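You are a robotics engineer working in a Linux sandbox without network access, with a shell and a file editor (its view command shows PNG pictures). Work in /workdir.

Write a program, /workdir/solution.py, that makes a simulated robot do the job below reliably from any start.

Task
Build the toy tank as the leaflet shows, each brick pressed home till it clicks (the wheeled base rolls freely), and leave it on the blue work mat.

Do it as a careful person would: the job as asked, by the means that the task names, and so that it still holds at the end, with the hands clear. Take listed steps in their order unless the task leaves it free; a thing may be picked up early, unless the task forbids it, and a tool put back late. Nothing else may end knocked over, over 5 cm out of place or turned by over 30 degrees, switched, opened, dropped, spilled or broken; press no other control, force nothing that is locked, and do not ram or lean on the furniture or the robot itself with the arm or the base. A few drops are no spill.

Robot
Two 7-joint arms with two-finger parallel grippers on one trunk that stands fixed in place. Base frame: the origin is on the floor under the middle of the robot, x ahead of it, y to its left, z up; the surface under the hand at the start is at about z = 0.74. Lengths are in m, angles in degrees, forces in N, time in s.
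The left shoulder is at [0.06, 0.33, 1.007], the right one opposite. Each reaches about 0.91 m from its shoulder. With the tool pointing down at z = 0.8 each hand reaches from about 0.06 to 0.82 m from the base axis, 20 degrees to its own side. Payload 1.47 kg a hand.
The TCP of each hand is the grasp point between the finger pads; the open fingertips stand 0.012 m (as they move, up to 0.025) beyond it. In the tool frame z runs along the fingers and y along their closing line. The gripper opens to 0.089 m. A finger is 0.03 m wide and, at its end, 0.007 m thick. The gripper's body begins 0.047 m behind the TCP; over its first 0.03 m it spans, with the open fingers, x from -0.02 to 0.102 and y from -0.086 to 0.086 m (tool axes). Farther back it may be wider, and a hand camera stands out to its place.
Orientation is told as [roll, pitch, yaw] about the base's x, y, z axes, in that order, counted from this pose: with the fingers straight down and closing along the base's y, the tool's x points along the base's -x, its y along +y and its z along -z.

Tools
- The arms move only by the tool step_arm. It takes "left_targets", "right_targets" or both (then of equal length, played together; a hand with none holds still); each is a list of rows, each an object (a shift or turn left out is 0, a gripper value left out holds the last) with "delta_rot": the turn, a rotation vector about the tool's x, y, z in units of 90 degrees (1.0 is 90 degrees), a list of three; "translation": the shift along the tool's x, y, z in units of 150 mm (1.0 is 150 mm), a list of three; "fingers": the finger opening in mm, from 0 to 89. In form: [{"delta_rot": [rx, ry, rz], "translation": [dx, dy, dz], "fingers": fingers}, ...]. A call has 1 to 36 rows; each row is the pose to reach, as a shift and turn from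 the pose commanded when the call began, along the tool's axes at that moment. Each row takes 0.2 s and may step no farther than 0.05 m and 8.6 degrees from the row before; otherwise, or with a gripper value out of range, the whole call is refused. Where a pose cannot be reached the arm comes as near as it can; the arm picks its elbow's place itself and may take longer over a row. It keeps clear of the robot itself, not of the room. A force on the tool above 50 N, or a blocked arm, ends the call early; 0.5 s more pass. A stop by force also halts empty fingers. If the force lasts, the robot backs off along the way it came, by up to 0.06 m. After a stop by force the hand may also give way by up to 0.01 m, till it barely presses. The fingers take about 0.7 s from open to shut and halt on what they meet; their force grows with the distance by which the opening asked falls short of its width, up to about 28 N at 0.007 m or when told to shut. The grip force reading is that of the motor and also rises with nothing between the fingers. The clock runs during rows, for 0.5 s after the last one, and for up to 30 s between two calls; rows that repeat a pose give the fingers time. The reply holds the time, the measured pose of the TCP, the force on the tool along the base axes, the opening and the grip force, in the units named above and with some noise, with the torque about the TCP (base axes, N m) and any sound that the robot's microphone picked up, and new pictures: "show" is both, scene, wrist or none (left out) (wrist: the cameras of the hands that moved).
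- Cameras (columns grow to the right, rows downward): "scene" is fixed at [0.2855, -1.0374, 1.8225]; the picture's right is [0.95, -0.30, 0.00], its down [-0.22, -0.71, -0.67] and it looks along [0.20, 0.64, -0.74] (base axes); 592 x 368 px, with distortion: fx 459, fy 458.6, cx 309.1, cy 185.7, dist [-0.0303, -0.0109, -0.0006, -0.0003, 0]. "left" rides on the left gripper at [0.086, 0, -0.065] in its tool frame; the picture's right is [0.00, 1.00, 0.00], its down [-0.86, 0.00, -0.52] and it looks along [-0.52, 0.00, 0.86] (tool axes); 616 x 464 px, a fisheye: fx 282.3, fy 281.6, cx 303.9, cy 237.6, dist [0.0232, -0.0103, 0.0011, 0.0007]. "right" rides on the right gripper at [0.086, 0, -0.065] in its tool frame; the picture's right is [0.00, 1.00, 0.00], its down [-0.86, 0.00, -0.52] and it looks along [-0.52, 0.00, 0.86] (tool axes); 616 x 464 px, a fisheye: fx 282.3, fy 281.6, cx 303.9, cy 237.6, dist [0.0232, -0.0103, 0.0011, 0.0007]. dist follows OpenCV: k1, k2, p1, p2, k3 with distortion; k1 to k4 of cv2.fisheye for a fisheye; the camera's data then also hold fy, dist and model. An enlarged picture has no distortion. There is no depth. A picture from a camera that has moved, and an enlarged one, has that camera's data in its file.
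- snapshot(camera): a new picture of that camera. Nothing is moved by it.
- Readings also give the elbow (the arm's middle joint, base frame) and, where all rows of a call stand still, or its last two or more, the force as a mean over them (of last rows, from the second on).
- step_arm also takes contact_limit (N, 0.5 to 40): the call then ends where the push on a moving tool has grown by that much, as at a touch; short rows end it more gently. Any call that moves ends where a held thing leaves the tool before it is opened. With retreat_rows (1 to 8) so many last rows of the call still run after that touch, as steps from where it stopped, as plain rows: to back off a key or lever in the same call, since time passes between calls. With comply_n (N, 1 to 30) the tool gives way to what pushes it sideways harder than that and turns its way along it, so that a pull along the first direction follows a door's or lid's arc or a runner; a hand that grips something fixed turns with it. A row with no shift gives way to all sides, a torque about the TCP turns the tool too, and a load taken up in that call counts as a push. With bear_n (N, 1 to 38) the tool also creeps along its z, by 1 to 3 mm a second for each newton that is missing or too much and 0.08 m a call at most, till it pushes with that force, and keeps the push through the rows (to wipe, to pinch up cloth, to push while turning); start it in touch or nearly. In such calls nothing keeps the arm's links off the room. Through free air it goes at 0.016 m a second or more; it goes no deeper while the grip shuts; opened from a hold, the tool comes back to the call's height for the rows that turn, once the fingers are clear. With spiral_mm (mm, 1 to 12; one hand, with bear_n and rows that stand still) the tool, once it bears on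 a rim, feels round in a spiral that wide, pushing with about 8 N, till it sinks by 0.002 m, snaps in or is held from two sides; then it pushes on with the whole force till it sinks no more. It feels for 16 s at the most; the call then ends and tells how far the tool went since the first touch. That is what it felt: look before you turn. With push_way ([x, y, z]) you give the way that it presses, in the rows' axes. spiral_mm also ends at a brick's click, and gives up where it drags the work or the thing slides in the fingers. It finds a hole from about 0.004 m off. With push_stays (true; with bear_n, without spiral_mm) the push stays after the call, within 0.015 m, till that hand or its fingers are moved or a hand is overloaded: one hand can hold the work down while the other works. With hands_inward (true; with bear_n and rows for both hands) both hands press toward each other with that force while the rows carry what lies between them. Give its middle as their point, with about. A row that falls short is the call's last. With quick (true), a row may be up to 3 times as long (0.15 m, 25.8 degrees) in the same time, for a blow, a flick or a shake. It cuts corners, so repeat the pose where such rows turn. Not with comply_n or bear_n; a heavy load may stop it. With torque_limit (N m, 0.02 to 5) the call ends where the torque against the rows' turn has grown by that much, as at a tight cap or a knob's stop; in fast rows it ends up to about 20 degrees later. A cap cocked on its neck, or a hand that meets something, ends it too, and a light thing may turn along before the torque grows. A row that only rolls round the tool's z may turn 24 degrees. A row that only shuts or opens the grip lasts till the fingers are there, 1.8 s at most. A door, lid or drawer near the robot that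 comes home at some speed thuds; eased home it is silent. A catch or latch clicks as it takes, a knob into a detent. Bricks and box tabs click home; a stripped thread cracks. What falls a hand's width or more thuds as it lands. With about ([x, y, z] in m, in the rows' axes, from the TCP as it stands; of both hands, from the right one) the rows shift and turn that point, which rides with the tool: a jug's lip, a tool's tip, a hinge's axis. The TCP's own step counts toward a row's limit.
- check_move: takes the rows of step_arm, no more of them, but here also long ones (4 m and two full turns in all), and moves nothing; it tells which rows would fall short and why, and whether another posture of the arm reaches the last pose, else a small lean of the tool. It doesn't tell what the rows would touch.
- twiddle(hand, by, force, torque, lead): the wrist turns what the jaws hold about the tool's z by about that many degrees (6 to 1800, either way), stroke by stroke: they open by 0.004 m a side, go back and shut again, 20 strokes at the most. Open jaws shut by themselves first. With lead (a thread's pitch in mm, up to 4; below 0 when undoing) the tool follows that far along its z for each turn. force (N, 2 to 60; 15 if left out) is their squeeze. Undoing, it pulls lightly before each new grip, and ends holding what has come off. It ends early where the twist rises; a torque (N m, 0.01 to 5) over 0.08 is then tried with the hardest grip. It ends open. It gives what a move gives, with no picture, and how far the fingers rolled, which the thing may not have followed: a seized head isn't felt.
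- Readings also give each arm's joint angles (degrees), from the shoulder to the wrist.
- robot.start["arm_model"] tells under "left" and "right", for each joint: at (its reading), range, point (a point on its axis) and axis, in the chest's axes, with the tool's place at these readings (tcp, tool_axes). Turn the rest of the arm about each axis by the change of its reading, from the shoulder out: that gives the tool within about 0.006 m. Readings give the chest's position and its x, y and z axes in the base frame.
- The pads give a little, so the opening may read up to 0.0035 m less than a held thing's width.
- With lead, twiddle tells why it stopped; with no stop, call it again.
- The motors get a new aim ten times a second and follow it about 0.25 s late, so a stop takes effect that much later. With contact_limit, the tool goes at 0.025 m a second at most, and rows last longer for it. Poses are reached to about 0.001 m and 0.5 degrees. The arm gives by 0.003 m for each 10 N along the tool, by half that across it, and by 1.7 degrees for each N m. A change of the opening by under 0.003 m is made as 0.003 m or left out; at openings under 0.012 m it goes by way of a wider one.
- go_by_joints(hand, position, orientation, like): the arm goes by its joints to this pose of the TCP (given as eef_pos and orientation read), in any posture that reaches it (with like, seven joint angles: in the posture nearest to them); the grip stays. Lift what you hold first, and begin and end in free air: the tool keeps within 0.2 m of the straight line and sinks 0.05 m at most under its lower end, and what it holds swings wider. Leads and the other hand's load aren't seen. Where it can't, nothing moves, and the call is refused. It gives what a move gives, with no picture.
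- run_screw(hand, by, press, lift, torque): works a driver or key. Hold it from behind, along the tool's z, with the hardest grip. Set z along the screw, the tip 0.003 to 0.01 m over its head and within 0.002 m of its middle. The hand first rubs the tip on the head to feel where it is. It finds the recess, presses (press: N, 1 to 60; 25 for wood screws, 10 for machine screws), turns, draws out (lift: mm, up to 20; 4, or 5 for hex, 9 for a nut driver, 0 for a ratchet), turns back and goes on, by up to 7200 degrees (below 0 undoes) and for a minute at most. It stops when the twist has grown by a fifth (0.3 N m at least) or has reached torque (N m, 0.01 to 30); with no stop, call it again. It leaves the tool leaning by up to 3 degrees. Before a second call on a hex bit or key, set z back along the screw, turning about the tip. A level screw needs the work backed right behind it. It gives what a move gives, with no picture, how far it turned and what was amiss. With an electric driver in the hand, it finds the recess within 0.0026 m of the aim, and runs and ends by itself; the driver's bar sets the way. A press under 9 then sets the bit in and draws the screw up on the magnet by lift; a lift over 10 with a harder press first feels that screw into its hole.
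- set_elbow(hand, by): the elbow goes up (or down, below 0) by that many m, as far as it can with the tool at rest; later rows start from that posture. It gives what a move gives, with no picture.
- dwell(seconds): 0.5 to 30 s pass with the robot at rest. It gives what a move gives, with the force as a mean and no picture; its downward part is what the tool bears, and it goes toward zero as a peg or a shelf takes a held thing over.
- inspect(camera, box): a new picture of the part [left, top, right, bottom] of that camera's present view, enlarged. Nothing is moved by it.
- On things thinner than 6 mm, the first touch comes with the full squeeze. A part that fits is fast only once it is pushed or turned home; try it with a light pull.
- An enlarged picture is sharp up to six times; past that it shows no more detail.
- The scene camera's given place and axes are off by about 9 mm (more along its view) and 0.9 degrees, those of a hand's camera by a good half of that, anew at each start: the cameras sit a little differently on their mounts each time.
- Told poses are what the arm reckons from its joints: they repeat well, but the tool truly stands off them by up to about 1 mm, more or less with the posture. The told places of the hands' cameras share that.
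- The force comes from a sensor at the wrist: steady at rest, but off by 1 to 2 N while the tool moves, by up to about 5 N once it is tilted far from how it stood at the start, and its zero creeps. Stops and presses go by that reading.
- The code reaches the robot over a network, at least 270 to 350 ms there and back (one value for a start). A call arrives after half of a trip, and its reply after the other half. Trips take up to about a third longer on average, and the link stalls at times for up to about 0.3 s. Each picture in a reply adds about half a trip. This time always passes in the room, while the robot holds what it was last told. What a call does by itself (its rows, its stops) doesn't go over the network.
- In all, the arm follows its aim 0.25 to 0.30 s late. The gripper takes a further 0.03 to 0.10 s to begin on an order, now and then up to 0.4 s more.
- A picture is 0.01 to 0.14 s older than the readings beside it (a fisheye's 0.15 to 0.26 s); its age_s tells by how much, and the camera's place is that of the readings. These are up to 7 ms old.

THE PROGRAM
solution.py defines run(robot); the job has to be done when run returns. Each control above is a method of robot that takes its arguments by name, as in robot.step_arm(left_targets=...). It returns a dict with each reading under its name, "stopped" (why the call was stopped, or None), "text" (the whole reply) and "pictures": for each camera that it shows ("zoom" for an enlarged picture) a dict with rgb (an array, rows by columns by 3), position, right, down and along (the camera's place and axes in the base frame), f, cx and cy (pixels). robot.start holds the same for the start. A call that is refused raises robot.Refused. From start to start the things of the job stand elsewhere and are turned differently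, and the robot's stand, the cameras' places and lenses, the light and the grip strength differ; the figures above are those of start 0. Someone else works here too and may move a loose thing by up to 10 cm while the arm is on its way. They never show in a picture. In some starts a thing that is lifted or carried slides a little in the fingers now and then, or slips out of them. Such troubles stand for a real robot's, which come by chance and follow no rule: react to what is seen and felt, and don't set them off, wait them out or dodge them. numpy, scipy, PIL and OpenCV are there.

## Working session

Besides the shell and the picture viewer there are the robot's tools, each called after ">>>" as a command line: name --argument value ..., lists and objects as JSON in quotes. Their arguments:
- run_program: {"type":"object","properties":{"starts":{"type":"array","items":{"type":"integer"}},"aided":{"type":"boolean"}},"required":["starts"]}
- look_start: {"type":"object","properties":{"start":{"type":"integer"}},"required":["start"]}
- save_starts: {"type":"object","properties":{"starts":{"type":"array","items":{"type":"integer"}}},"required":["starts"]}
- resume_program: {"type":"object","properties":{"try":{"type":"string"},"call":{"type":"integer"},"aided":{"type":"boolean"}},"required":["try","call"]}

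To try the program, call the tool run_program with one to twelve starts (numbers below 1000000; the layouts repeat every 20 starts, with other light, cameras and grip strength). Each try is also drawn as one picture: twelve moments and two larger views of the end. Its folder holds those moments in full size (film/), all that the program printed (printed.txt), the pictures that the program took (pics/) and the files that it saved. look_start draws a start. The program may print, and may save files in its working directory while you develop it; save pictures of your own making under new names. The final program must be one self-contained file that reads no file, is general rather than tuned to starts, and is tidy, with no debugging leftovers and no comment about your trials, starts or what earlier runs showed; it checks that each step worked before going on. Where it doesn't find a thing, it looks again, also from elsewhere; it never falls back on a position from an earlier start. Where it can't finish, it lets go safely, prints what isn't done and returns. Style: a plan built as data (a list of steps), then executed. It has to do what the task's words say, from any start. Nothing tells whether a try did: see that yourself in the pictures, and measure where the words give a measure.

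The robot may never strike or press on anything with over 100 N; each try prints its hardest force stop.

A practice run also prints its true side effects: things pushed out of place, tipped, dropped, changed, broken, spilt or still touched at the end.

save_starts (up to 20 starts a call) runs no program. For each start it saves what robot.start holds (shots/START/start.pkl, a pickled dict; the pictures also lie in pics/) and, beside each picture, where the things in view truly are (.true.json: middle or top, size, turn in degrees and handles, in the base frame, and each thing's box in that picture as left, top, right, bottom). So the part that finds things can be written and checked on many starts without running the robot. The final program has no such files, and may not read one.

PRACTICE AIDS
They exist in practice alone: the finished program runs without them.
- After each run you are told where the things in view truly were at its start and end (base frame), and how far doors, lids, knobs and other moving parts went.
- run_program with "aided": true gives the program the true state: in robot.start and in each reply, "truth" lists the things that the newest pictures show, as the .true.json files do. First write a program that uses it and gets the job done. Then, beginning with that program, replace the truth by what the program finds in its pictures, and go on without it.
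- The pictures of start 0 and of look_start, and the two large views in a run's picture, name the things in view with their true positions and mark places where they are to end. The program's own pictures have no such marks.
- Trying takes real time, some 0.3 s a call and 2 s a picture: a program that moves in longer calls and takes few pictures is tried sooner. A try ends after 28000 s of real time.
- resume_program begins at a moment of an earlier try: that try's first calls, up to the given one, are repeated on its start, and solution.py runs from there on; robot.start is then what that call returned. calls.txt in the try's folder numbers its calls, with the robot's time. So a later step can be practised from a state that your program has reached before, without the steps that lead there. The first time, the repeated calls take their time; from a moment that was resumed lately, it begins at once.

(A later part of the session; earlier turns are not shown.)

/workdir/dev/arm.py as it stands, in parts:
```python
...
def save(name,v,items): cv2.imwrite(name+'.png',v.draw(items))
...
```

```bash
cd /workdir/runs/073_start132; ls pics/*.png | wc -l; ls pics/*.png | sort -V | sed 's/pics\///; s/.png//' | tr '\n' ' '; echo; tail -3 calls.txt; cat pics/1335_zoom.json
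```

```text
188
000_left 000_right 000_scene 001_left 002_right 004_left 006_right 015_right 027_right 031_right 033_right 037_right 041_right 044_right 048_right 052_right 060_right 069_left 073_left 075_left 080_left 083_left 089_left 091_left 095_left 097_left 098_zoom 099_zoom 101_zoom 102_zoom 103_zoom 104_zoom 105_zoom 106_zoom 107_zoom 108_zoom 110_zoom 112_left 113_zoom 120_right 121_zoom 122_zoom 123_zoom 124_zoom 126_right 128_zoom 129_zoom 130_zoom 131_zoom 132_zoom 133_zoom 134_zoom 135_zoom 138_right 139_zoom 140_zoom 141_zoom 143_right 144_zoom 145_zoom 146_zoom 149_right 150_zoom 151_zoom 153_right 154_zoom 156_right 157_zoom 162_zoom 178_zoom 187_zoom 201_zoom 205_zoom 220_zoom 227_zoom 246_zoom 255_zoom 268_zoom 271_zoom 288_zoom 295_zoom 315_zoom 323_zoom 336_zoom 338_zoom 340_zoom 354_zoom 356_zoom 370_zoom 372_zoom 386_zoom 388_zoom 402_zoom 404_zoom 418_zoom 420_zoom 433_zoom 436_zoom 449_zoom 459_zoom 466_zoom 479_zoom 482_zoom 496_zoom 503_zoom 520_zoom 529_zoom 543_zoom 550_zoom 572_zoom 580_zoom 594_zoom 597_zoom 608_left 609_zoom 612_zoom 630_zoom 638_zoom 652_zoom 657_zoom 665_zoom 675_zoom 680_zoom 698_zoom 706_zoom 717_zoom 723_zoom 739_zoom 748_zoom 760_zoom 762_zoom 772_zoom 774_zoom 782_zoom 798_zoom 802_zoom 813_zoom 826_zoom 829_zoom 840_zoom 846_zoom 864_zoom 872_zoom 886_zoom 888_zoom 896_zoom 911_zoom 914_zoom 923_zoom 935_zoom 937_zoom 945_zoom 958_zoom 961_zoom 970_zoom 984_zoom 986_zoom 995_zoom 1007_zoom 1010_zoom 1027_zoom 1029_zoom 1047_zoom 1063_zoom 1081_zoom 1098_zoom 1115_zoom 1132_zoom 1148_zoom 1165_zoom 1182_zoom 1193_zoom 1204_zoom 1216_zoom 1228_zoom 1239_zoom 1253_zoom 1271_zoom 1278_zoom 1288_zoom 1291_zoom 1303_zoom 1307_zoom 1315_zoom 1329_zoom 1333_right 1334_zoom 1335_zoom 
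1263 2289.7 s step_arm
1264 2291.7 s step_arm
1265 2293.7 s step_arm
{"position": [0.6396, -0.0421, 1.0659], "right": [1.0, -0.0039, 0.0053], "down": [-0.006, -0.8581, 0.5134], "along": [0.0026, -0.5134, -0.8581], "f": 2298.0, "cx": 976.0, "cy": 339.1, "age_s": 0.222}
```

```bash
cd /workdir; sed -n 1,375p src/40_arm.py
```

```text
# ------------------------------------------------------------------------------------------- arms

# Hand frame: at the TCP, z from the fingertips to the wrist, y along the closing line, x away from the camera.
HAND_TO_TOOL = np.diag([-1.0, 1, -1, 1])
CAMERA = frame((-86, 0, 65), yaw=90, roll=148.96)
WIDEST, FINGER_HALF_WIDTH, EASY_REACH = 89.0, 15.5, 440.0
TWIST_MARGIN, FOREARM_CRANK, STEEP = 12.0, 12.7, 42.0
TOUCH_FORCE = 4.0
GIVE_ALONG, GIVE_ACROSS = 0.42, 0.17     # mm for each N that the hand presses down with


def finger_depth(opening):
    """How far the fingertips stand beyond the TCP."""
    return float(np.interp(opening, [0, 16, 32, 48, 64, 70, 89], [24.1, 25, 24.7, 23, 20, 18.4, 12.2]))


def hand_boxes(opening):
    """The hand as columns (x0, x1, y0, y1, foot) that reach upward: six for the fingers, then the body."""
    tip, inner, span = -finger_depth(opening), opening / 2, max(opening / 2 + 42, 62)
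    boxes = []
    for wide, y0, y1, foot in ((FINGER_HALF_WIDTH, 0, 7, 0), (9.5, 0, 13.5, 11), (17, -2, 22, 38)):
        boxes += [(-wide, wide, inner + y0, inner + y1, tip + foot),
                  (-wide, wide, -inner - y1, -inner - y0, tip + foot)]
    return np.array(boxes + [(-20, 20, -span, span, 32), (-104, 0, -30, 30, 45),
                             (-45, 45, -span, span, 70), (-75, 75, -75, 75, 130)])


def hand_solids(opening):
    """The corners of the lower ends of the hand's columns."""
    return [np.stack(np.meshgrid((x0, x1), (y0, y1), (foot, foot + max(foot, 40))), -1).reshape(-1, 3)
            for x0, x1, y0, y1, foot in hand_boxes(opening)]


def lowest(hand, opening):
    """How low the fingertips reach, or the hand's body with some room round it."""
    corners = np.vstack(hand_solids(opening))
    return (apply(hand, corners)[:, 2] - 5 * (corners[:, 2] > 30)).min()


def finger_shape(opening):
    fingers = Shape()
    for x0, x1, y0, y1, foot in hand_boxes(opening)[:6]:
        fingers.box(x0 - 0.7, x1 + 0.7, y0 - 0.5, y1 + 0.7, foot - 0.7, 60, edges=False)
    return fingers


def clearance(hand, opening, points):
    """The least gap between the hand and the points; the body is given more room than the fingers."""
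    points = points[norm(points[:, :2] - hand[:2, 3] - 120 * hand[:2, 2], axis=1) < 260]
    x, y, z = apply(inv(hand), points).T[..., None]
    x0, x1, y0, y1, foot = hand_boxes(opening).T
    gaps = np.max([x0 - x, x - x1, y0 - y, y - y1, foot - z], 0) - np.where(foot > 30, 6, 0)
    return gaps.min(initial=50.0)


def line(start, goal, step):
    """Poses that lead straight to the goal in steps of at most this length."""
    change = params(inv(start) @ goal)
    count = int(max(1, np.ceil(norm(change[:3]) / step), np.ceil(norm(change[3:]) / 8)))
    return [start @ nudge(change * (i + 1) / count) for i in range(count)]


def upright(hand):
    """The pose from which a hand leans steeply, and to which it returns."""
    return raised(levelled(hand), 30)


class Link:
    """The robot, with its newest readings and a count of the bricks that have clicked home and not popped loose."""

    def __init__(self, robot):
        self.robot, self.reply, self.home = robot, robot.start, 0

    def call(self, control, **arguments):
        try:
            reply = getattr(self.robot, control)(**arguments)
        except self.robot.Refused as refusal:
            raise Trouble(f'{control} was refused: {refusal}') from refusal
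        DBG['calls'] = DBG.get('calls', 0) + 1  # DBG
        heard = ''.join(row for row in reply['text'].splitlines() if row.startswith('heard'))
        self.home += heard.count('click') - heard.count('pop')
        dbg_log('  SOUND', control, heard, self.home) if heard and control != 'step_arm' else None  # DBG
        if 'left_eef_pos' in reply:
            self.reply = reply
        return reply


class Arm:
    """One arm with its camera. Its aim is the pose it was last sent to; its load is given in the hand's frame."""

    def __init__(self, link, side):
        self.link, self.side = link, side
        start = link.robot.start
        model = start['arm_model'][side]
        joints = np.array(model['point']) * 1000
        self.shoulder = np.array(start['chest position']) * 1000 + joints[1] @ np.array(start['chest axes'])
        self.upper, self.fore = norm(joints[3] - joints[1]), norm(joints[5] - joints[3])
        to_wrist = joints[5] - np.array(model['tcp']) * 1000
        self.wrist_up = abs(to_wrist @ model['axis'][6])
        self.wrist_back = np.sqrt(to_wrist @ to_wrist - self.wrist_up ** 2)
        self.roll_sign = np.sign(model['axis'][6][2])
        self.lens = link.call('snapshot', camera=side)['pictures'][side]
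        self.mount = CAMERA
        self.aim = self.pose
        self.load = None
        self.failed_trips = 0
        self.parked = start                     # the readings from when it last stood parked
        self.neighbour = np.full(2, np.inf)     # where the other hand parks
        self.shunned = []                       # the poses that it has fallen short of

    @property
    def pose(self):
        roll, pitch, yaw = self.link.reply[self.side + '_orientation']
        return frame(np.array(self.link.reply[self.side + '_eef_pos']) * 1000, yaw, pitch, roll)

    @property
    def opening(self):
        return self.link.reply[self.side + '_width'] * 1000

    @property
    def force(self):
        return np.array(self.link.reply[self.side + '_contact_force'])

    def azimuth(self, xy):
        return np.degrees(np.arctan2(xy[1] - self.shoulder[1], xy[0] - self.shoulder[0]))

    def distance(self, xy):
        return norm(np.asarray(xy)[..., :2] - self.shoulder[:2], axis=-1)

    def posture(self, hand):
        """With the elbow up: the wrist's centre, the hand's twist on the forearm (0 to 360), and how far
        the wrist is from being straight (0 to 1), which is where it may turn over."""
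        axis = hand[:3, 2]
        forearm = hand[:3, 3] - self.shoulder
        for _ in range(3):
            outward = forearm - (forearm @ axis) * axis
            outward /= norm(outward)
            wrist = hand[:3, 3] + self.wrist_up * axis - self.wrist_back * outward
            span = wrist - self.shoulder
            stretch = norm(span)
            cosine = (self.fore ** 2 + stretch ** 2 - self.upper ** 2) / (2 * self.fore * stretch)
            slope = np.arcsin(span[2] / stretch) - np.arccos(np.clip(cosine, -1, 1))
            forearm = np.r_[np.cos(slope) * span[:2] / norm(span[:2]), np.sin(slope)]
        _, aside, upward = axis @ frame(yaw=self.azimuth(wrist), pitch=FOREARM_CRANK - np.degrees(slope))[:3, :3]
        twist = np.degrees(np.arctan2(-outward @ hand[:3, 1], outward @ hand[:3, 0])) % 360
        return wrist, twist, upward + 0.3 * abs(aside)

    def stretch(self, hand):
        return norm(self.posture(hand)[0] - self.shoulder)

    def reaches(self, hand):
        """Whether the hand can work at this pose."""
        if norm(hand[:2, 3] - self.neighbour) < 200 or any(
                norm(hand[:2, 3] - pose[:2, 3]) < 25 and abs(wrap(yaw_of(hand) - yaw_of(pose))) < 25
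                for pose in self.shunned):
            return False
        wrist, twist, bent = self.posture(hand)
        if tilt_of(hand) > STEEP:
            own_side = wrist[1] / self.shoulder[1] > 0.15 and wrist[0] > self.shoulder[0] + 280
            if not (own_side and bent > 0.6 and abs(twist - 180) < 150 and self.reaches(upright(hand))):
                return False
        return (115 < norm(wrist - self.shoulder) < self.upper + self.fore - 12
                and abs(twist - 180) < 180 - TWIST_MARGIN and bent > 0.3)

    def passes(self, hand):
        """Whether the hand can go through this pose on its way."""
        wrist, _, bent = self.posture(hand)
        return norm(wrist - self.shoulder) < self.upper + self.fore - 4 and bent > 0.2

    def play(self, poses, fingers=None, **options):
        """Runs through the poses, a row each. Returns why it was stopped, or None."""
        while poses:
            turns = [norm(params(inv(self.aim) @ pose)[3:]) for pose in poses[:36]]
            count = next((i for i, turn in enumerate(turns) if turn > 165), len(turns))
            rows = []
            for pose in poses[:count]:
                change = params(HAND_TO_TOOL @ inv(self.aim) @ pose @ HAND_TO_TOOL)
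                rows.append({'translation': (change[:3] / 150).tolist(), 'delta_rot': (change[3:] / 90).tolist()})
                if fingers is not None:
                    rows[-1]['fingers'] = float(np.clip(fingers, 0, WIDEST))
            reply = self.link.call('step_arm', **{self.side + '_targets': rows}, **options)
            dbg_reply(self, reply)  # DBG
            if reply['stopped']:
                self.aim = self.pose
                return reply['stopped']
            self.aim, poses = poses[count - 1], poses[count:]
        return None

    def glide(self, poses, fingers=None, **options):
        """Runs through poses at which nothing should stop the hand."""
        stopped = self.play(poses, fingers, **options)
        if stopped:
            raise Trouble(f'the {self.side} hand was stopped: {stopped}')

    def feel(self, poses):
        """Runs through poses until the hand touches something. Tells whether it did."""
        stopped = self.play(poses, contact_limit=TOUCH_FORCE)
        if stopped and 'force on the tool changed' not in stopped:
            raise Trouble(f'the {self.side} hand was stopped: {stopped}')
        return bool(stopped)

    def follow(self, poses, fingers=None):
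        """Goes through free air, and makes sure of arriving."""
        goal = poses[-1]
        for _ in range(2):
            self.glide(poses + [goal] * 2, fingers)
            miss = params(inv(goal) @ self.pose)
            if norm(miss[:3]) < 2.5 and norm(miss[3:]) < 1.5:
                self.aim = goal @ nudge(miss / 2)
                return
            self.aim = self.pose
            if norm(miss[:3]) > 25:
                break
            poses = line(self.aim, goal, 10)
        self.shunned.append(goal)
        raise Trouble(f'the {self.side} hand fell short')

    def lift_elbow(self):
        """Brings the elbow back up if it has swung aside, toward a wall or the other arm."""
        elbow = np.array(self.link.reply[self.side + '_elbow']) * 1000
        aside = self.distance(elbow) * np.sin(np.radians(self.azimuth(elbow) - self.azimuth(self.pose[:2, 3])))
        if abs(aside) > 55:
            self.link.call('set_elbow', hand=self.side, by=0.3)
            dbg_log('  elbow', self.side, aside, elbow, np.array(self.link.reply[self.side + '_elbow']) * 1000)  # DBG

    def move(self, *goals, step=20, fingers=None):
        poses = [self.aim]
        for goal in goals:
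            poses += line(poses[-1], goal, step)
        self.follow(poses[1:], fingers)

    def grip(self, opening):
        self.play([self.aim] * 3, opening)

    def routes(self, goal):
        """Ways to the goal that never wind the wrist past its ends, as poses at height 0, two to a row."""
        start, end = self.aim[:2, 3], goal[:2, 3]
        joint = 180 + self.roll_sign * self.link.reply[self.side + '_joint angles'][6]
        twists = [near + wrap(yaw_of(pose) - self.azimuth(pose[:2, 3]) - near)
                  for pose, near in ((self.aim, joint), (goal, self.posture(goal)[1]))]
        leans = [params(inv(levelled(pose)) @ pose)[3:5] for pose in (self.aim, goal)]
        middle = (start + end) / 2
        inward = np.array([max(middle[0] - 110, self.shoulder[0] + 270), middle[1]])
        inside = np.array([min(middle[0], self.shoulder[0] + 360), 0.45 * middle[1]])
        share, pace = np.linspace(0, 1, 401), 22 if self.load else 40
        for via, turning in ((middle, (0, 1)), (middle, (0, 0.1)), (middle, (0.9, 1)), (middle, (0.45, 0.55)),
                             (inward, (0.45, 0.55)), (inside, (0.45, 0.55))):
            x, y = (np.interp(share, (0, 0.5, 1), (start[i], via[i], end[i])) for i in (0, 1))
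            path = np.c_[x, y, self.azimuth((x, y)) + np.interp(share, turning, twists),
                         leans[0] + np.outer(np.interp(share, turning, (0, 1)), leans[1] - leans[0])]
            steps = np.diff(path, axis=0)
            durations = np.maximum(norm(steps[:, :2], axis=1) / pace, norm(steps[:, 2:], axis=1) / 8)
            rows = np.r_[0, np.cumsum(durations)] + share / 100
            stations = np.linspace(0, rows[-1], 2 * int(rows[-1]) + 3)
            path = np.transpose([np.interp(stations, rows, column) for column in path.T])
            yield [frame((x, y, 0), yaw) @ nudge((0, 0, 0, roll, pitch, 0)) for x, y, yaw, roll, pitch in path]

    def height_over(self, hand, points, floor, solids):
        """The lowest height of the TCP at which these solids of the hand pass well over the floor and the points."""
        level = levelled(hand)
        near = apply(inv(level), points[norm(points[:, :2] - hand[:2, 3] - 100 * hand[:2, 2], axis=1) < 230])
        height = 0.0
        for solid in solids:
            solid = apply(inv(level) @ hand, solid)
            low, high = solid.min(0), solid.max(0)
            under = ((near[:, :2] > low[:2] - 12) & (near[:, :2] < high[:2] + 12)).all(1)
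            height = max(height, near[under, 2].max(initial=floor) + 14 - low[2])
        return height

    def travel(self, goal, points, floor, fingers=None):
        """Goes to the goal, no higher on the way than the points make it."""
        if tilt_of(goal) > STEEP:
            self.travel(upright(goal), points, floor, fingers)
            return self.move(goal)
        if tilt_of(self.aim) > STEEP:
            self.move(upright(self.aim))
        self.failed_trips += 1
        solids = hand_solids(max(self.opening, fingers or 0)) + ([self.load.outline()] if self.load else [])
        start, ends = self.aim, (self.aim[2, 3], goal[2, 3])
        best = None
        for route in self.routes(goal):
            needed = np.r_[ends[0], [self.height_over(hand, points, floor, solids) for hand in route[1:-1]], ends[1]]
            apart = np.abs(np.subtract.outer(range(len(route)), range(len(route))))
            heights = np.maximum((needed - 13 * np.maximum(apart - 2, 0)).max(1), min(ends))
            route = [raised(hand, height) for hand, height in zip(route, heights)]
            if heights.max() < min(ends) + 400 and all(map(self.passes, route[1:])):
                cost = heights.max() + 0.3 * len(route)
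                if best is None or cost < best[0]:
                    best = cost, route
                if heights.max() < max(ends) + 15:
                    break
        if best is None:
            raise Trouble(f'no free way for the {self.side} hand')
        route = best[1]
        rise = line(start, route[0], 25) + route[:1] if route[0][2, 3] > ends[0] + 1 else []
        fall = route[-1:] + line(route[-1], goal, 25) if route[-1][2, 3] > ends[1] + 1 else []
        rows = rise + route[2::2] + fall
        stride = 6 if self.distance(points[points[:, 2] > self.shoulder[2] + 200]).min(initial=1000) < 400 else 16
        while len(rows) > stride + 2:
            self.glide(rows[:stride], fingers)
            self.lift_elbow()
            rows = rows[stride:]
        self.follow(rows, fingers)
        self.lift_elbow()
        self.failed_trips = 0

    def unwind(self):
        """Takes an arm that has got stuck back, by its joints, to where it last stood parked."""
        self.link.call('go_by_joints', hand=self.side, position=list(self.parked[self.side + '_eef_pos']),
                       orientation=list(self.parked[self.side + '_orientation']),
                       like=list(self.parked[self.side + '_joint angles']))
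        self.aim, self.failed_trips = self.pose, 0

    def grope(self, goal):
        """Goes to the goal unless something is in the way. Tells whether it got there."""
        met = self.feel(line(self.aim, goal, 3) + [goal] * 2)
        if not met:
            self.aim = goal @ nudge(params(inv(goal) @ self.pose) / 2)
        return not met

    def bear(self, force, sway=None):
        """Presses straight down, and either gives way to the sides or sways: far that way, less far back."""
        press = {'bear_n': force, 'push_way': (-(self.aim @ HAND_TO_TOOL)[2, :3]).tolist()}
        if sway is None:
            self.glide([self.aim] * 5, comply_n=3, **press)
        else:
            shares = np.interp(range(1, 21), (0, 7, 17, 20), (0, 1, -0.45, 0))
            self.glide([shifted(self.aim, share * sway) for share in shares], **press)

    def inward(self):
        """The level direction from the hand to the shoulder. A hand that presses down creeps the other way."""
        xy = self.pose[:2, 3]
        return np.r_[(self.shoulder[:2] - xy) / self.distance(xy), 0]

    def ease(self):
        """Ends a press, in which the hand was sent some way past where it stands."""
        for _ in range(3):
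            pose = self.pose
            self.aim = shifted(pose, self.force[2] * (GIVE_ACROSS * self.inward() - (0, 0, GIVE_ALONG)))
            self.play(line(self.aim, pose, 4) + [pose] * 2)
            if self.force[2] < 3:
                break
        self.aim = self.pose

    def touch(self, *stages):
        """Goes down by (depth, mm a row) stages until the hand meets something. Tells whether it did."""
        start, poses = self.aim, [self.aim]
        for depth, step in stages:
            poses += line(poses[-1], raised(start, -depth), step)
        met = self.feel(poses[1:] + poses[-1:])
        self.aim = raised(start, self.aim[2, 3] - start[2, 3])
        return met

    def closeup(self, point, radius):
        """An enlarged picture of what lies within this radius of the point."""
        hand = self.pose
        seen = apply(inv(hand @ self.mount), point)
        middle, extent = fisheye(self.lens, seen), np.array(self.lens['rgb'].shape[1::-1])
        size = max(self.lens['f'] * np.arctan(radius / norm(seen)), 30)
        box = np.r_[np.clip(middle - size, 0, extent - 40), np.clip(middle + size, 40, extent)].astype(int).tolist()
        picture = self.link.call('inspect', camera=self.side, box=box)['pictures']['zoom']
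        dbg_picture(self, 'zoom', picture, hand, point, radius)  # DBG
        return Closeup(picture, hand, hand @ self.mount, finger_shape(self.opening))

    def wide_view(self):
        picture = self.link.call('snapshot', camera=self.side)['pictures'][self.side]
        dbg_picture(self, 'cal', picture, self.pose, 0, 0)  # DBG
        return WideView(picture, self.pose, self.pose @ self.mount, finger_shape(self.opening))

    def overview(self, table_height):
        picture = self.link.call('snapshot', camera=self.side)['pictures'][self.side]
        dbg_picture(self, 'wide', picture, self.pose, table_height, 0)  # DBG
        return Overview(picture, self.pose @ self.mount, table_height)
```

```bash
cd /workdir/runs/073_start132; python - <<'EOF'
from PIL import Image, ImageDraw
ns=[315,323,336,338,340,354,356,370,372,386,388,402,404,418,420,433,436,449,459,466,479,482,496,503,520,529,543,550,572,580]
ims=[]
for n in ns:
    im=Image.open(f'pics/{n}_zoom.png').convert('RGB').resize((300,300))
    ImageDraw.Draw(im).text((4,4),str(n),fill=(255,255,0)); ims.append(im)
W=Image.new('RGB',(1800,1500))
for k,i in enumerate(ims): W.paste(i,((k%6)*300,(k//6)*300))
W.point(lambda v:int(255*(v/255)**0.7)).save('/tmp/m132a.png')
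EOF
```

```text
(no output)
```

View /tmp/m132a.png

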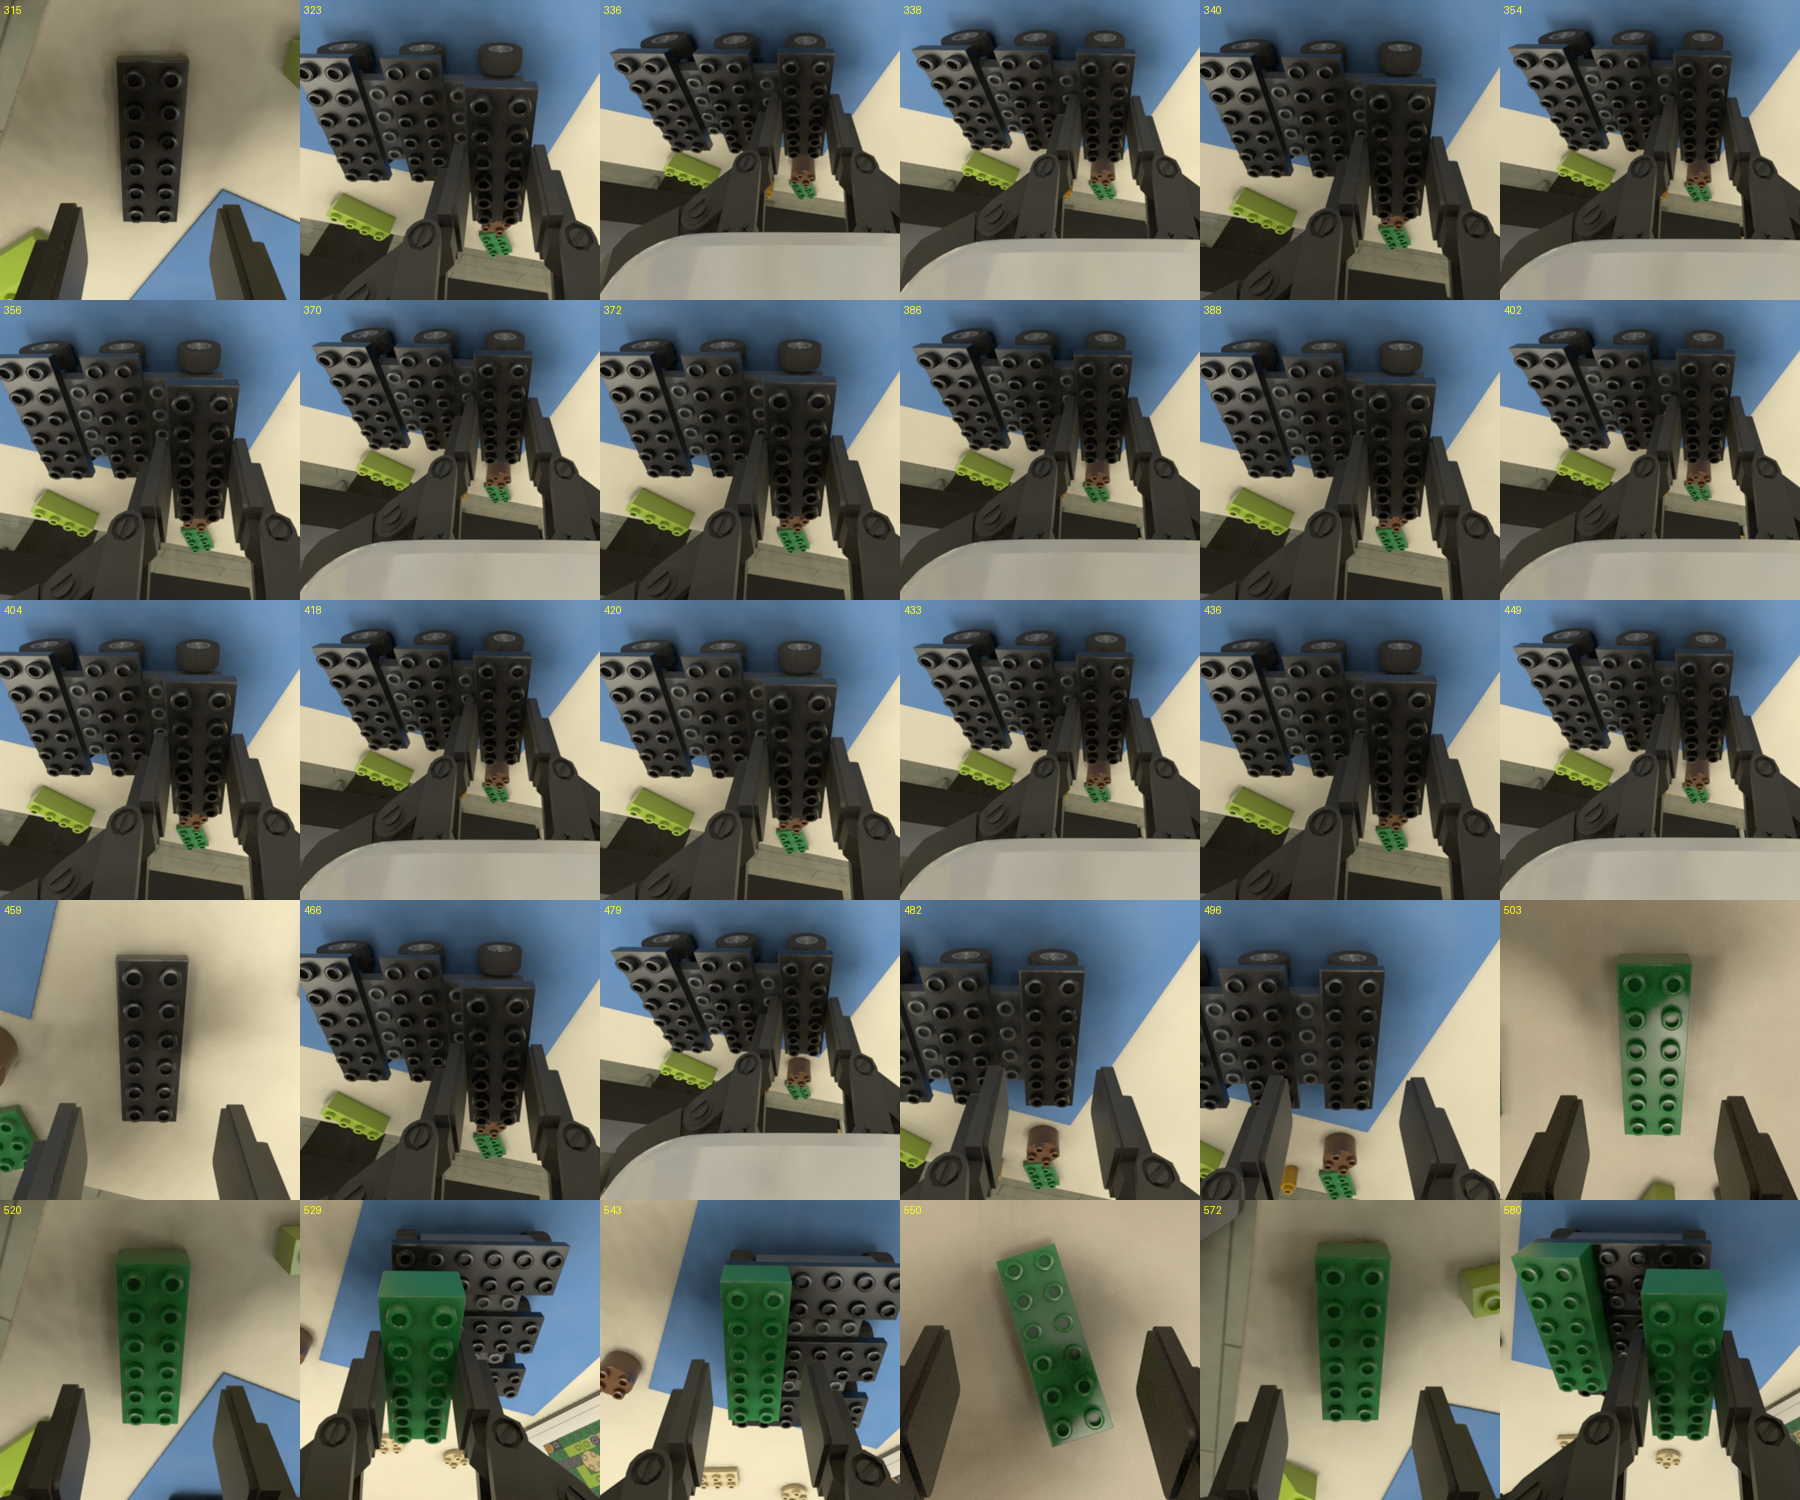

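```bash
cd /workdir/runs/073_start132; python - <<'EOF'
from PIL import Image, ImageDraw
ns=[888,896,911,914,923,935,937,945,958,961,970,984,986,995,1007,1010,1027,1029,1047,1063,1081,1098,1115,1132,1148,1165,1182,1193,1204,1216,1228,1239,1253,1271,1278,1288]
ims=[]
for n in ns:
    im=Image.open(f'pics/{n}_zoom.png').convert('RGB').resize((300,300))
    ImageDraw.Draw(im).text((4,4),str(n),fill=(255,255,0)); ims.append(im)
W=Image.new('RGB',(1800,1800))
for k,i in enumerate(ims): W.paste(i,((k%6)*300,(k//6)*300))
W.point(lambda v:int(255*(v/255)**0.7)).save('/tmp/m132b.png')
EOF
```

```text
(no output)
```

View /tmp/m132b.png

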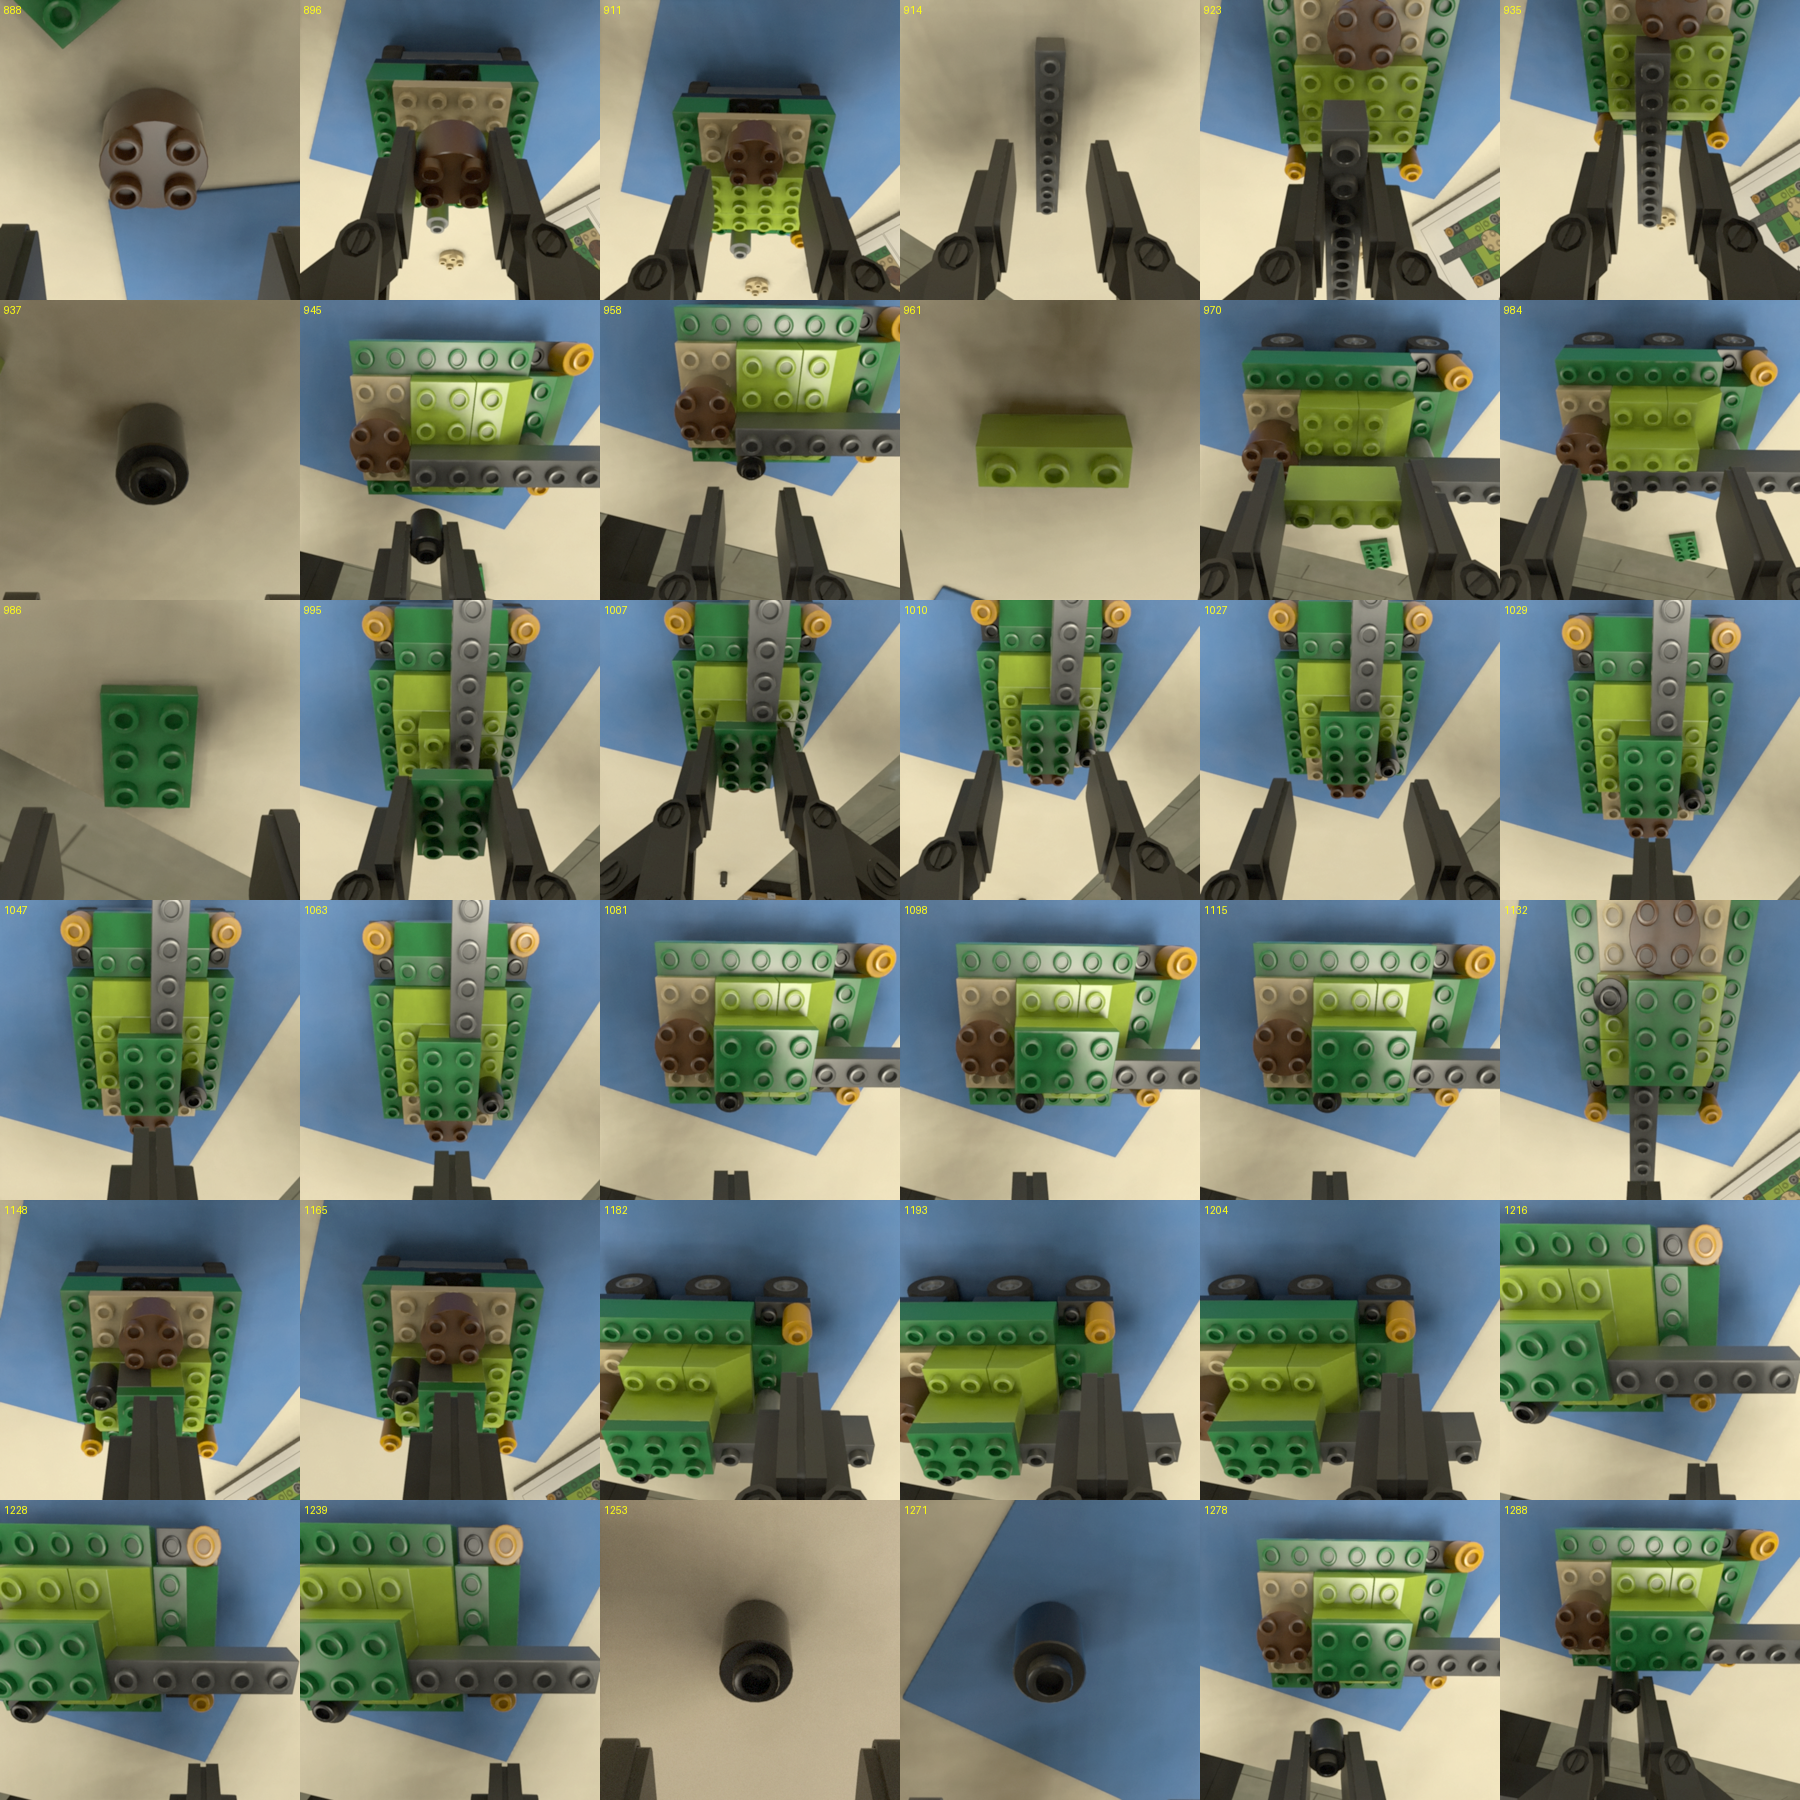

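```bash
cd /workdir; cat dev/t_128.py; echo ------; cat dev/t_pop.py; echo -----; cat runs/072_start128/log.txt | head -70
```

```text
def run(robot):
    w, n = dbg_restore(robot)
    arm = w.right; arm.aim = arm.pose; arm.load = None; arm.opening
    w.tank.pose = frame((488, -126, 742.2), -67.8); w.table.things = [w.tank]; w.table.site.pose = w.tank.pose
    w.out = {arm}
    arm.move(raised(arm.aim, 40))
    w.find_tank(w.view_of(PLAN[15]))
    def press(name, hand, forces=(4, 12, 20)):
        w.go(arm, raised(hand, 30), 0); arm.grip(0); arm.move(raised(hand, 6))
        out = []
        for f in forces:
            h = w.link.home; arm.bear(f); out.append((f, w.link.home - h, round(arm.pose[2, 3] - hand[2, 3], 1)))
        h = w.link.home; arm.ease(); arm.move(raised(arm.aim, 8), step=2); arm.move(raised(hand, 45))
        print(name, out, 'ease', w.link.home - h)
    def at(x, y, level, yaw):
        hs = [w.tank.pose @ frame((x, y, DECK_HEIGHT + level * LEVEL + STUD_HEIGHT + finger_depth(0)), yaw + t) for t in (0, 180)]
        return min(hs, key=lambda h: abs(arm.posture(h)[1] - 180))
    press('drum', w.pressing(PLAN[12], -0.5))
    press('peg', w.pressing(PLAN[14], 0), (4, 12))
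    press('barrel', at(30, -12, 10, 0))
    press('slope', at(16, 31.5, 7, 0))
    press('brick', at(-16, 31.5, 7, 0))
    press('bar', w.pressing(PLAN[15], 0))
------
def run(robot):
    w, n = dbg_restore(robot)
    w.link.home = 18
    from dataclasses import replace
    tests = [replace(PLAN[13], press=(3, 0)), replace(PLAN[10], press=(-8, 31)), replace(PLAN[10], press=(-8, -31)), replace(PLAN[11], press=(0, 31)), replace(PLAN[11], press=(16, -31))]
    for step in tests:
        hand = w.pressing(step, 0)
        dbg_log('TEST', step.kind.name, step.press, clearance(raised(hand, 2), 0, w.tank.outline()))
        if clearance(raised(hand, 2), 0, w.tank.outline()) < 1: continue
        w.go(w.right, raised(hand, LOOK_HEIGHT), 0)
        w.find_tank(w.view_of(step))
        w.push_home(step, 0)
        if w.all_home(): break
    dbg_log('RESULT', w.link.home)
    w.park(w.right)
-----
[1230|7]   tank [-0.16  0.34  0.01 -0.   -0.    0.15] 0.87
[1346|140]   reply right heard: click
```

```bash
cd /workdir/runs/073_start132; grep -n inspect calls.txt | awk '{print $1}' | sed 's/.*://' > /tmp/insp.txt; ls pics/*_zoom.png | sort -V | sed 's/pics\///; s/_zoom.png//' > /tmp/z.txt; wc -l /tmp/insp.txt /tmp/z.txt; paste /tmp/insp.txt /tmp/z.txt | tail -36 | tr '\n' ';'; echo; ls /workdir/runs | grep -c .; for r in 063 064 065 066 067 068 069 070 071; do echo == $r; tail -25 /workdir/runs/${r}_start128/printed.txt | cut -c1-220; done | head -90
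```

```text
 152 /tmp/insp.txt
 152 /tmp/z.txt
 304 total
879	945;891	958;894	961;903	970;917	984;919	986;927	995;939	1007;942	1010;959	1027;961	1029;978	1047;994	1063;1012	1081;1029	1098;1045	1115;1062	1132;1078	1148;1094	1165;1111	1182;1122	1193;1133	1204;1145	1216;1156	1228;1167	1239;1181	1253;1199	1271;1206	1278;1215	1288;1218	1291;1230	1303;1234	1307;1242	1315;1256	1329;1261	1334;1262	1335;
194
== 063
The tank stands on the mat, and all 19 parts clicked home.
== 064
1219.8 [0.5027, -0.1112, 0.8544] [-0.2, -1.7, 7.7] []
== 065
1221.7 [0.5026, -0.1111, 0.8544] [-0.3, -1.8, 11.8] []
== 066
1218.0 [0.5029, -0.1109, 0.857] [0.5, -1.4, 4.0] []
== 067
1213.1 [0.5029, -0.1115, 0.8571] [-0.8, -2.3, 5.0] []
== 068
1239.2 [0.502, -0.1112, 0.867] [-0.1, -1.9, 10.4] ['heard: click']
== 069
1241.1 [0.5017, -0.111, 0.8668] [-0.5, -1.6, 19.3] []
== 070
1223.4 [0.5026, -0.1108, 0.8544] [-0.6, -2.0, 6.0] ['heard: pop']
== 071
1228.2 [0.5032, -0.1109, 0.8546] [1.5, -1.0, -0.7] []
```

```bash
cd /workdir; ls -ld --time-style=full-iso runs/06[3-9]_start128 runs/07[0-2]_start128 | awk '{print $7, $9}'; sed -n 925,962p runs/073_start132/calls.txt | tr '\n' ';'; echo; cat runs/064_start128/solution.py | tail -12; cat src/60_setup.py
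```

```text
15:27:09.978871902 runs/063_start128
15:45:35.850918546 runs/064_start128
15:46:48.014921590 runs/065_start128
16:02:01.522960120 runs/066_start128
16:17:44.758999904 runs/067_start128
16:20:07.303005917 runs/068_start128
16:21:27.103009282 runs/069_start128
16:23:09.895013618 runs/070_start128
16:24:26.791016861 runs/071_start128
16:29:17.923029141 runs/072_start128
925 1690.0 s step_arm;926 1692.6 s step_arm;927 1692.9 s inspect;928 1695.6 s step_arm;929 1697.5 s step_arm;930 1699.3 s step_arm;931 1700.7 s step_arm;932 1702.5 s step_arm;933 1707.3 s step_arm;934 1709.2 s step_arm;935 1711.0 s step_arm;936 1712.8 s step_arm;937 1714.4 s step_arm;938 1715.9 s step_arm;939 1716.2 s inspect;940 1719.0 s step_arm;941 1720.6 s step_arm;942 1720.9 s inspect;943 1723.4 s step_arm;944 1724.8 s step_arm;945 1726.2 s step_arm;946 1728.0 s step_arm;947 1729.8 s step_arm;948 1731.7 s step_arm;949 1733.5 s step_arm;950 1735.3 s step_arm;951 1737.1 s step_arm;952 1739.4 s step_arm;953 1741.2 s step_arm;954 1742.8 s step_arm;955 1744.8 s step_arm;956 1746.2 s step_arm;957 1747.9 s step_arm;958 1749.7 s step_arm;959 1750.0 s inspect;960 1752.5 s step_arm;961 1752.8 s inspect;962 1755.5 s step_arm;
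def run(robot):
    s = robot.start
    print(s.get('time'), s.get('right_eef_pos'), s.get('right_contact_force'), [r for r in s['text'].splitlines() if r.startswith('heard') or 'stopped' in r])


# ------------------------------------------------------------------------------------------ robot

# The hand's twist on the forearm, its height, and its shift along and across the fingers.
CALIBRATION_VIEWS = ((270, 260, 0, 0), (270, 100, 0, 70), (270, 100, 0, -70), (180, 100, 40, 0),
                     (180, 100, -40, 0), (90, 100, 0, 60), (90, 100, 0, -60), (90, 260, 0, 0))


class Worker:
    """The two arms at the table: looking round, and moving loose parts."""

    def __init__(self, robot):
        self.link = Link(robot)
        self.left, self.right = Arm(self.link, 'left'), Arm(self.link, 'right')
        self.table = Table()
        self.out = {self.left, self.right}

    def other(self, arm):
        return self.left if arm is self.right else self.right

    def park(self, arm):
        """Takes a hand to its own side, high and out of the other's way."""
        if arm in self.out:
            y = np.clip(arm.shoulder[1] * 1.65, self.table.low[1] + 180, self.table.high[1] - 180)
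            xy = arm.shoulder[0] + 260, y
            goal = frame((*xy, self.table.height + SURVEY_HEIGHT), arm.azimuth(xy) + 180)
            arm.travel(goal, self.table.obstacles(), self.table.height)
            arm.parked, self.other(arm).neighbour = self.link.reply, goal[:2, 3]
            self.out.remove(arm)

    def go(self, arm, goal, fingers=None):
        """Takes a hand to a pose over the table, once the other is out of the way."""
        self.park(self.other(arm))
        self.out.add(arm)
        arm.travel(goal, self.table.obstacles(), self.table.height, fingers)

    def hover(self, arm, xy, yaw, height=SURVEY_HEIGHT, pitch=0):
        """Holds the hand high over a place, or as near to it as is easy."""
        y = np.clip(xy[1], self.table.low[1] + 150, self.table.high[1] - 150)
        hand = frame((xy[0], y, self.table.height + height), yaw, pitch)
        while arm.stretch(hand) > arm.upper + arm.fore - 45:
            hand = shifted(hand, 0.03 * (arm.shoulder[:2] - hand[:2, 3]))
        twist = arm.posture(hand)[1]
        hand = frame(hand[:3, 3], yaw + np.clip(twist, 30, 330) - twist, pitch)
        self.go(arm, hand, None if arm.load else WIDEST)

    def get_bearings(self):
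        """Finds the table, the mat and the leaflet, and how the cameras sit on the hands."""
        for arm in (self.left, self.right):
            self.link.call('set_elbow', hand=arm.side, by=0.3)
            overview = arm.overview(self.table.height)
            self.table.note_extent(overview)
            self.table.note_mat(overview)
        self.feel_table(self.find_mat())
        self.calibrate(self.right)
        self.find_mat()
        self.calibrate(self.left)

    def find_mat(self):
        """Looks from one place after another until the whole mat and the leaflet's foot are in view."""
        table = self.table
        for dx, dy in ((0, 0), (0, 0), (-40, 40), (30, -40), (-70, -80), (60, 80)):
            x, y = (self.right.shoulder[0] + EASY_REACH, 0) if table.mat is None else table.mat[:2, 3]
            self.hover(self.right, (x - 70 + dx, y + dy), 0, SURVEY_HEIGHT + 60, -12)
            overview = self.right.overview(table.height)
            table.note_extent(overview)
            if table.note_mat(overview) and table.note_leaflet(overview):
                dbg_overview(overview, table)  # DBG
                return overview
        raise Trouble('the mat and the leaflet were not found')

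    def feel_table(self, overview):
        """Learns the table's height by touching a bare spot of the mat."""
        arm = self.right
        room = cv2.distanceTransform(overview.mat.astype(np.uint8), cv2.DIST_L2, 5)
        merit = np.minimum(room, 40) - 0.05 * arm.distance(overview.points)
        x, y, _ = overview.points[np.unravel_index(merit.argmax(), merit.shape)]
        self.go(arm, frame((x, y, self.table.height + 70), arm.azimuth((x, y)) - 90), 20)
        arm.touch((70, 4))
        arm.move(raised(arm.aim, 5))
        if not arm.touch((9, 1.2)):
            raise Trouble('the mat was not felt')
        self.table.height = arm.pose[2, 3] - finger_depth(arm.opening) - MAT_THICKNESS
        arm.move(raised(arm.aim, 50))
        dbg_log('table', self.table.height, self.table.low, self.table.high)  # DBG

    def stations(self, arm):
        """Places and headings from which a hand's camera covers its side of the table."""
        x, y = self.table.mat[:2, 3]
        if arm is self.right:
            return [((x - 20, y + dy), -90) for dy in (10, -240, -470)]
        return [((x - 20, y + dy), 90) for dy in (290, 510)]

    def calibrate(self, arm):
        """Finds how the camera sits on the hand, by looking at a corner of the mat from several sides."""
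        table = self.table
        views = []
        for corner in sorted(table.mat_corners(), key=lambda corner: arm.distance(corner[:2, 3]))[:2]:
            xy = apply(corner, (25, 25, 0))[:2]
            for twist, height, ahead, aside in CALIBRATION_VIEWS:
                hand = frame((*xy, table.height + height), arm.azimuth(xy) + twist) @ frame((ahead, aside, 0))
                if arm.reaches(hand) and clearance(hand, WIDEST, table.obstacles()) > 15:
                    self.go(arm, hand, WIDEST)
                    views.append(arm.wide_view())
            mount, share = fit_mount(views, corner)
            dbg_log('mount', arm.side, len(views), params(inv(CAMERA) @ mount), share)  # DBG
            if share > GOOD_FIT and len(views) >= len(CALIBRATION_VIEWS) - 2:
                arm.mount = mount
                return
        raise Trouble(f'the {arm.side} camera could not be calibrated')

    def survey(self, shift=(0, 0)):
        """Takes stock of the whole table."""
        for arm in (self.left, self.right):
            for xy, yaw in self.stations(arm):
                self.hover(arm, np.add(xy, shift), yaw)
                self.table.look_over(arm)

    def look_from(self, xy, height, turn=0):
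        """Holds the nearer hand over a place, and returns it."""
        arm = self.left if xy[1] > self.table.mat[1, 3] + 170 and xy[1] > 0 else self.right
        self.hover(arm, xy, (90 + turn) * (1 if arm is self.left else -1), height)
        return arm

    def look_at(self, xy, height=SURVEY_HEIGHT):
        """Takes stock of one place."""
        self.table.look_over(self.look_from(xy, height))

    def look_at_strange(self):
        """Looks from nearby at what could not be made out."""
        visited = []
        for _ in range(5):
            spots = [spot for spot in self.table.strange_spots() if all(norm(spot - old) > 60 for old in visited)]
            if not spots:
                break
            visited.append(spots[0])
            self.look_at(spots[0], 190)


def fit_mount(views, corner):
    """The camera's pose on the hand that agrees best with these views of a corner of the mat."""
    def poses(hand, x):
        return hand @ CAMERA @ nudge(x[:6]), corner @ frame((*x[6:8], 0), x[8])

    sights = [(view, MatCorner(), (), partial(poses, view.hand)) for view in views]
    x, share = adjust(sights, (5, 5, 8, 0.6, 0.6, 0.6, 10, 10, 2), (20, 12, 6, 3, 2, 1.5, 1.5))
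    dbg_log('corner', corner[:3, 3], x[6:])  # DBG
    return CAMERA @ nudge(x[:6]), share
```

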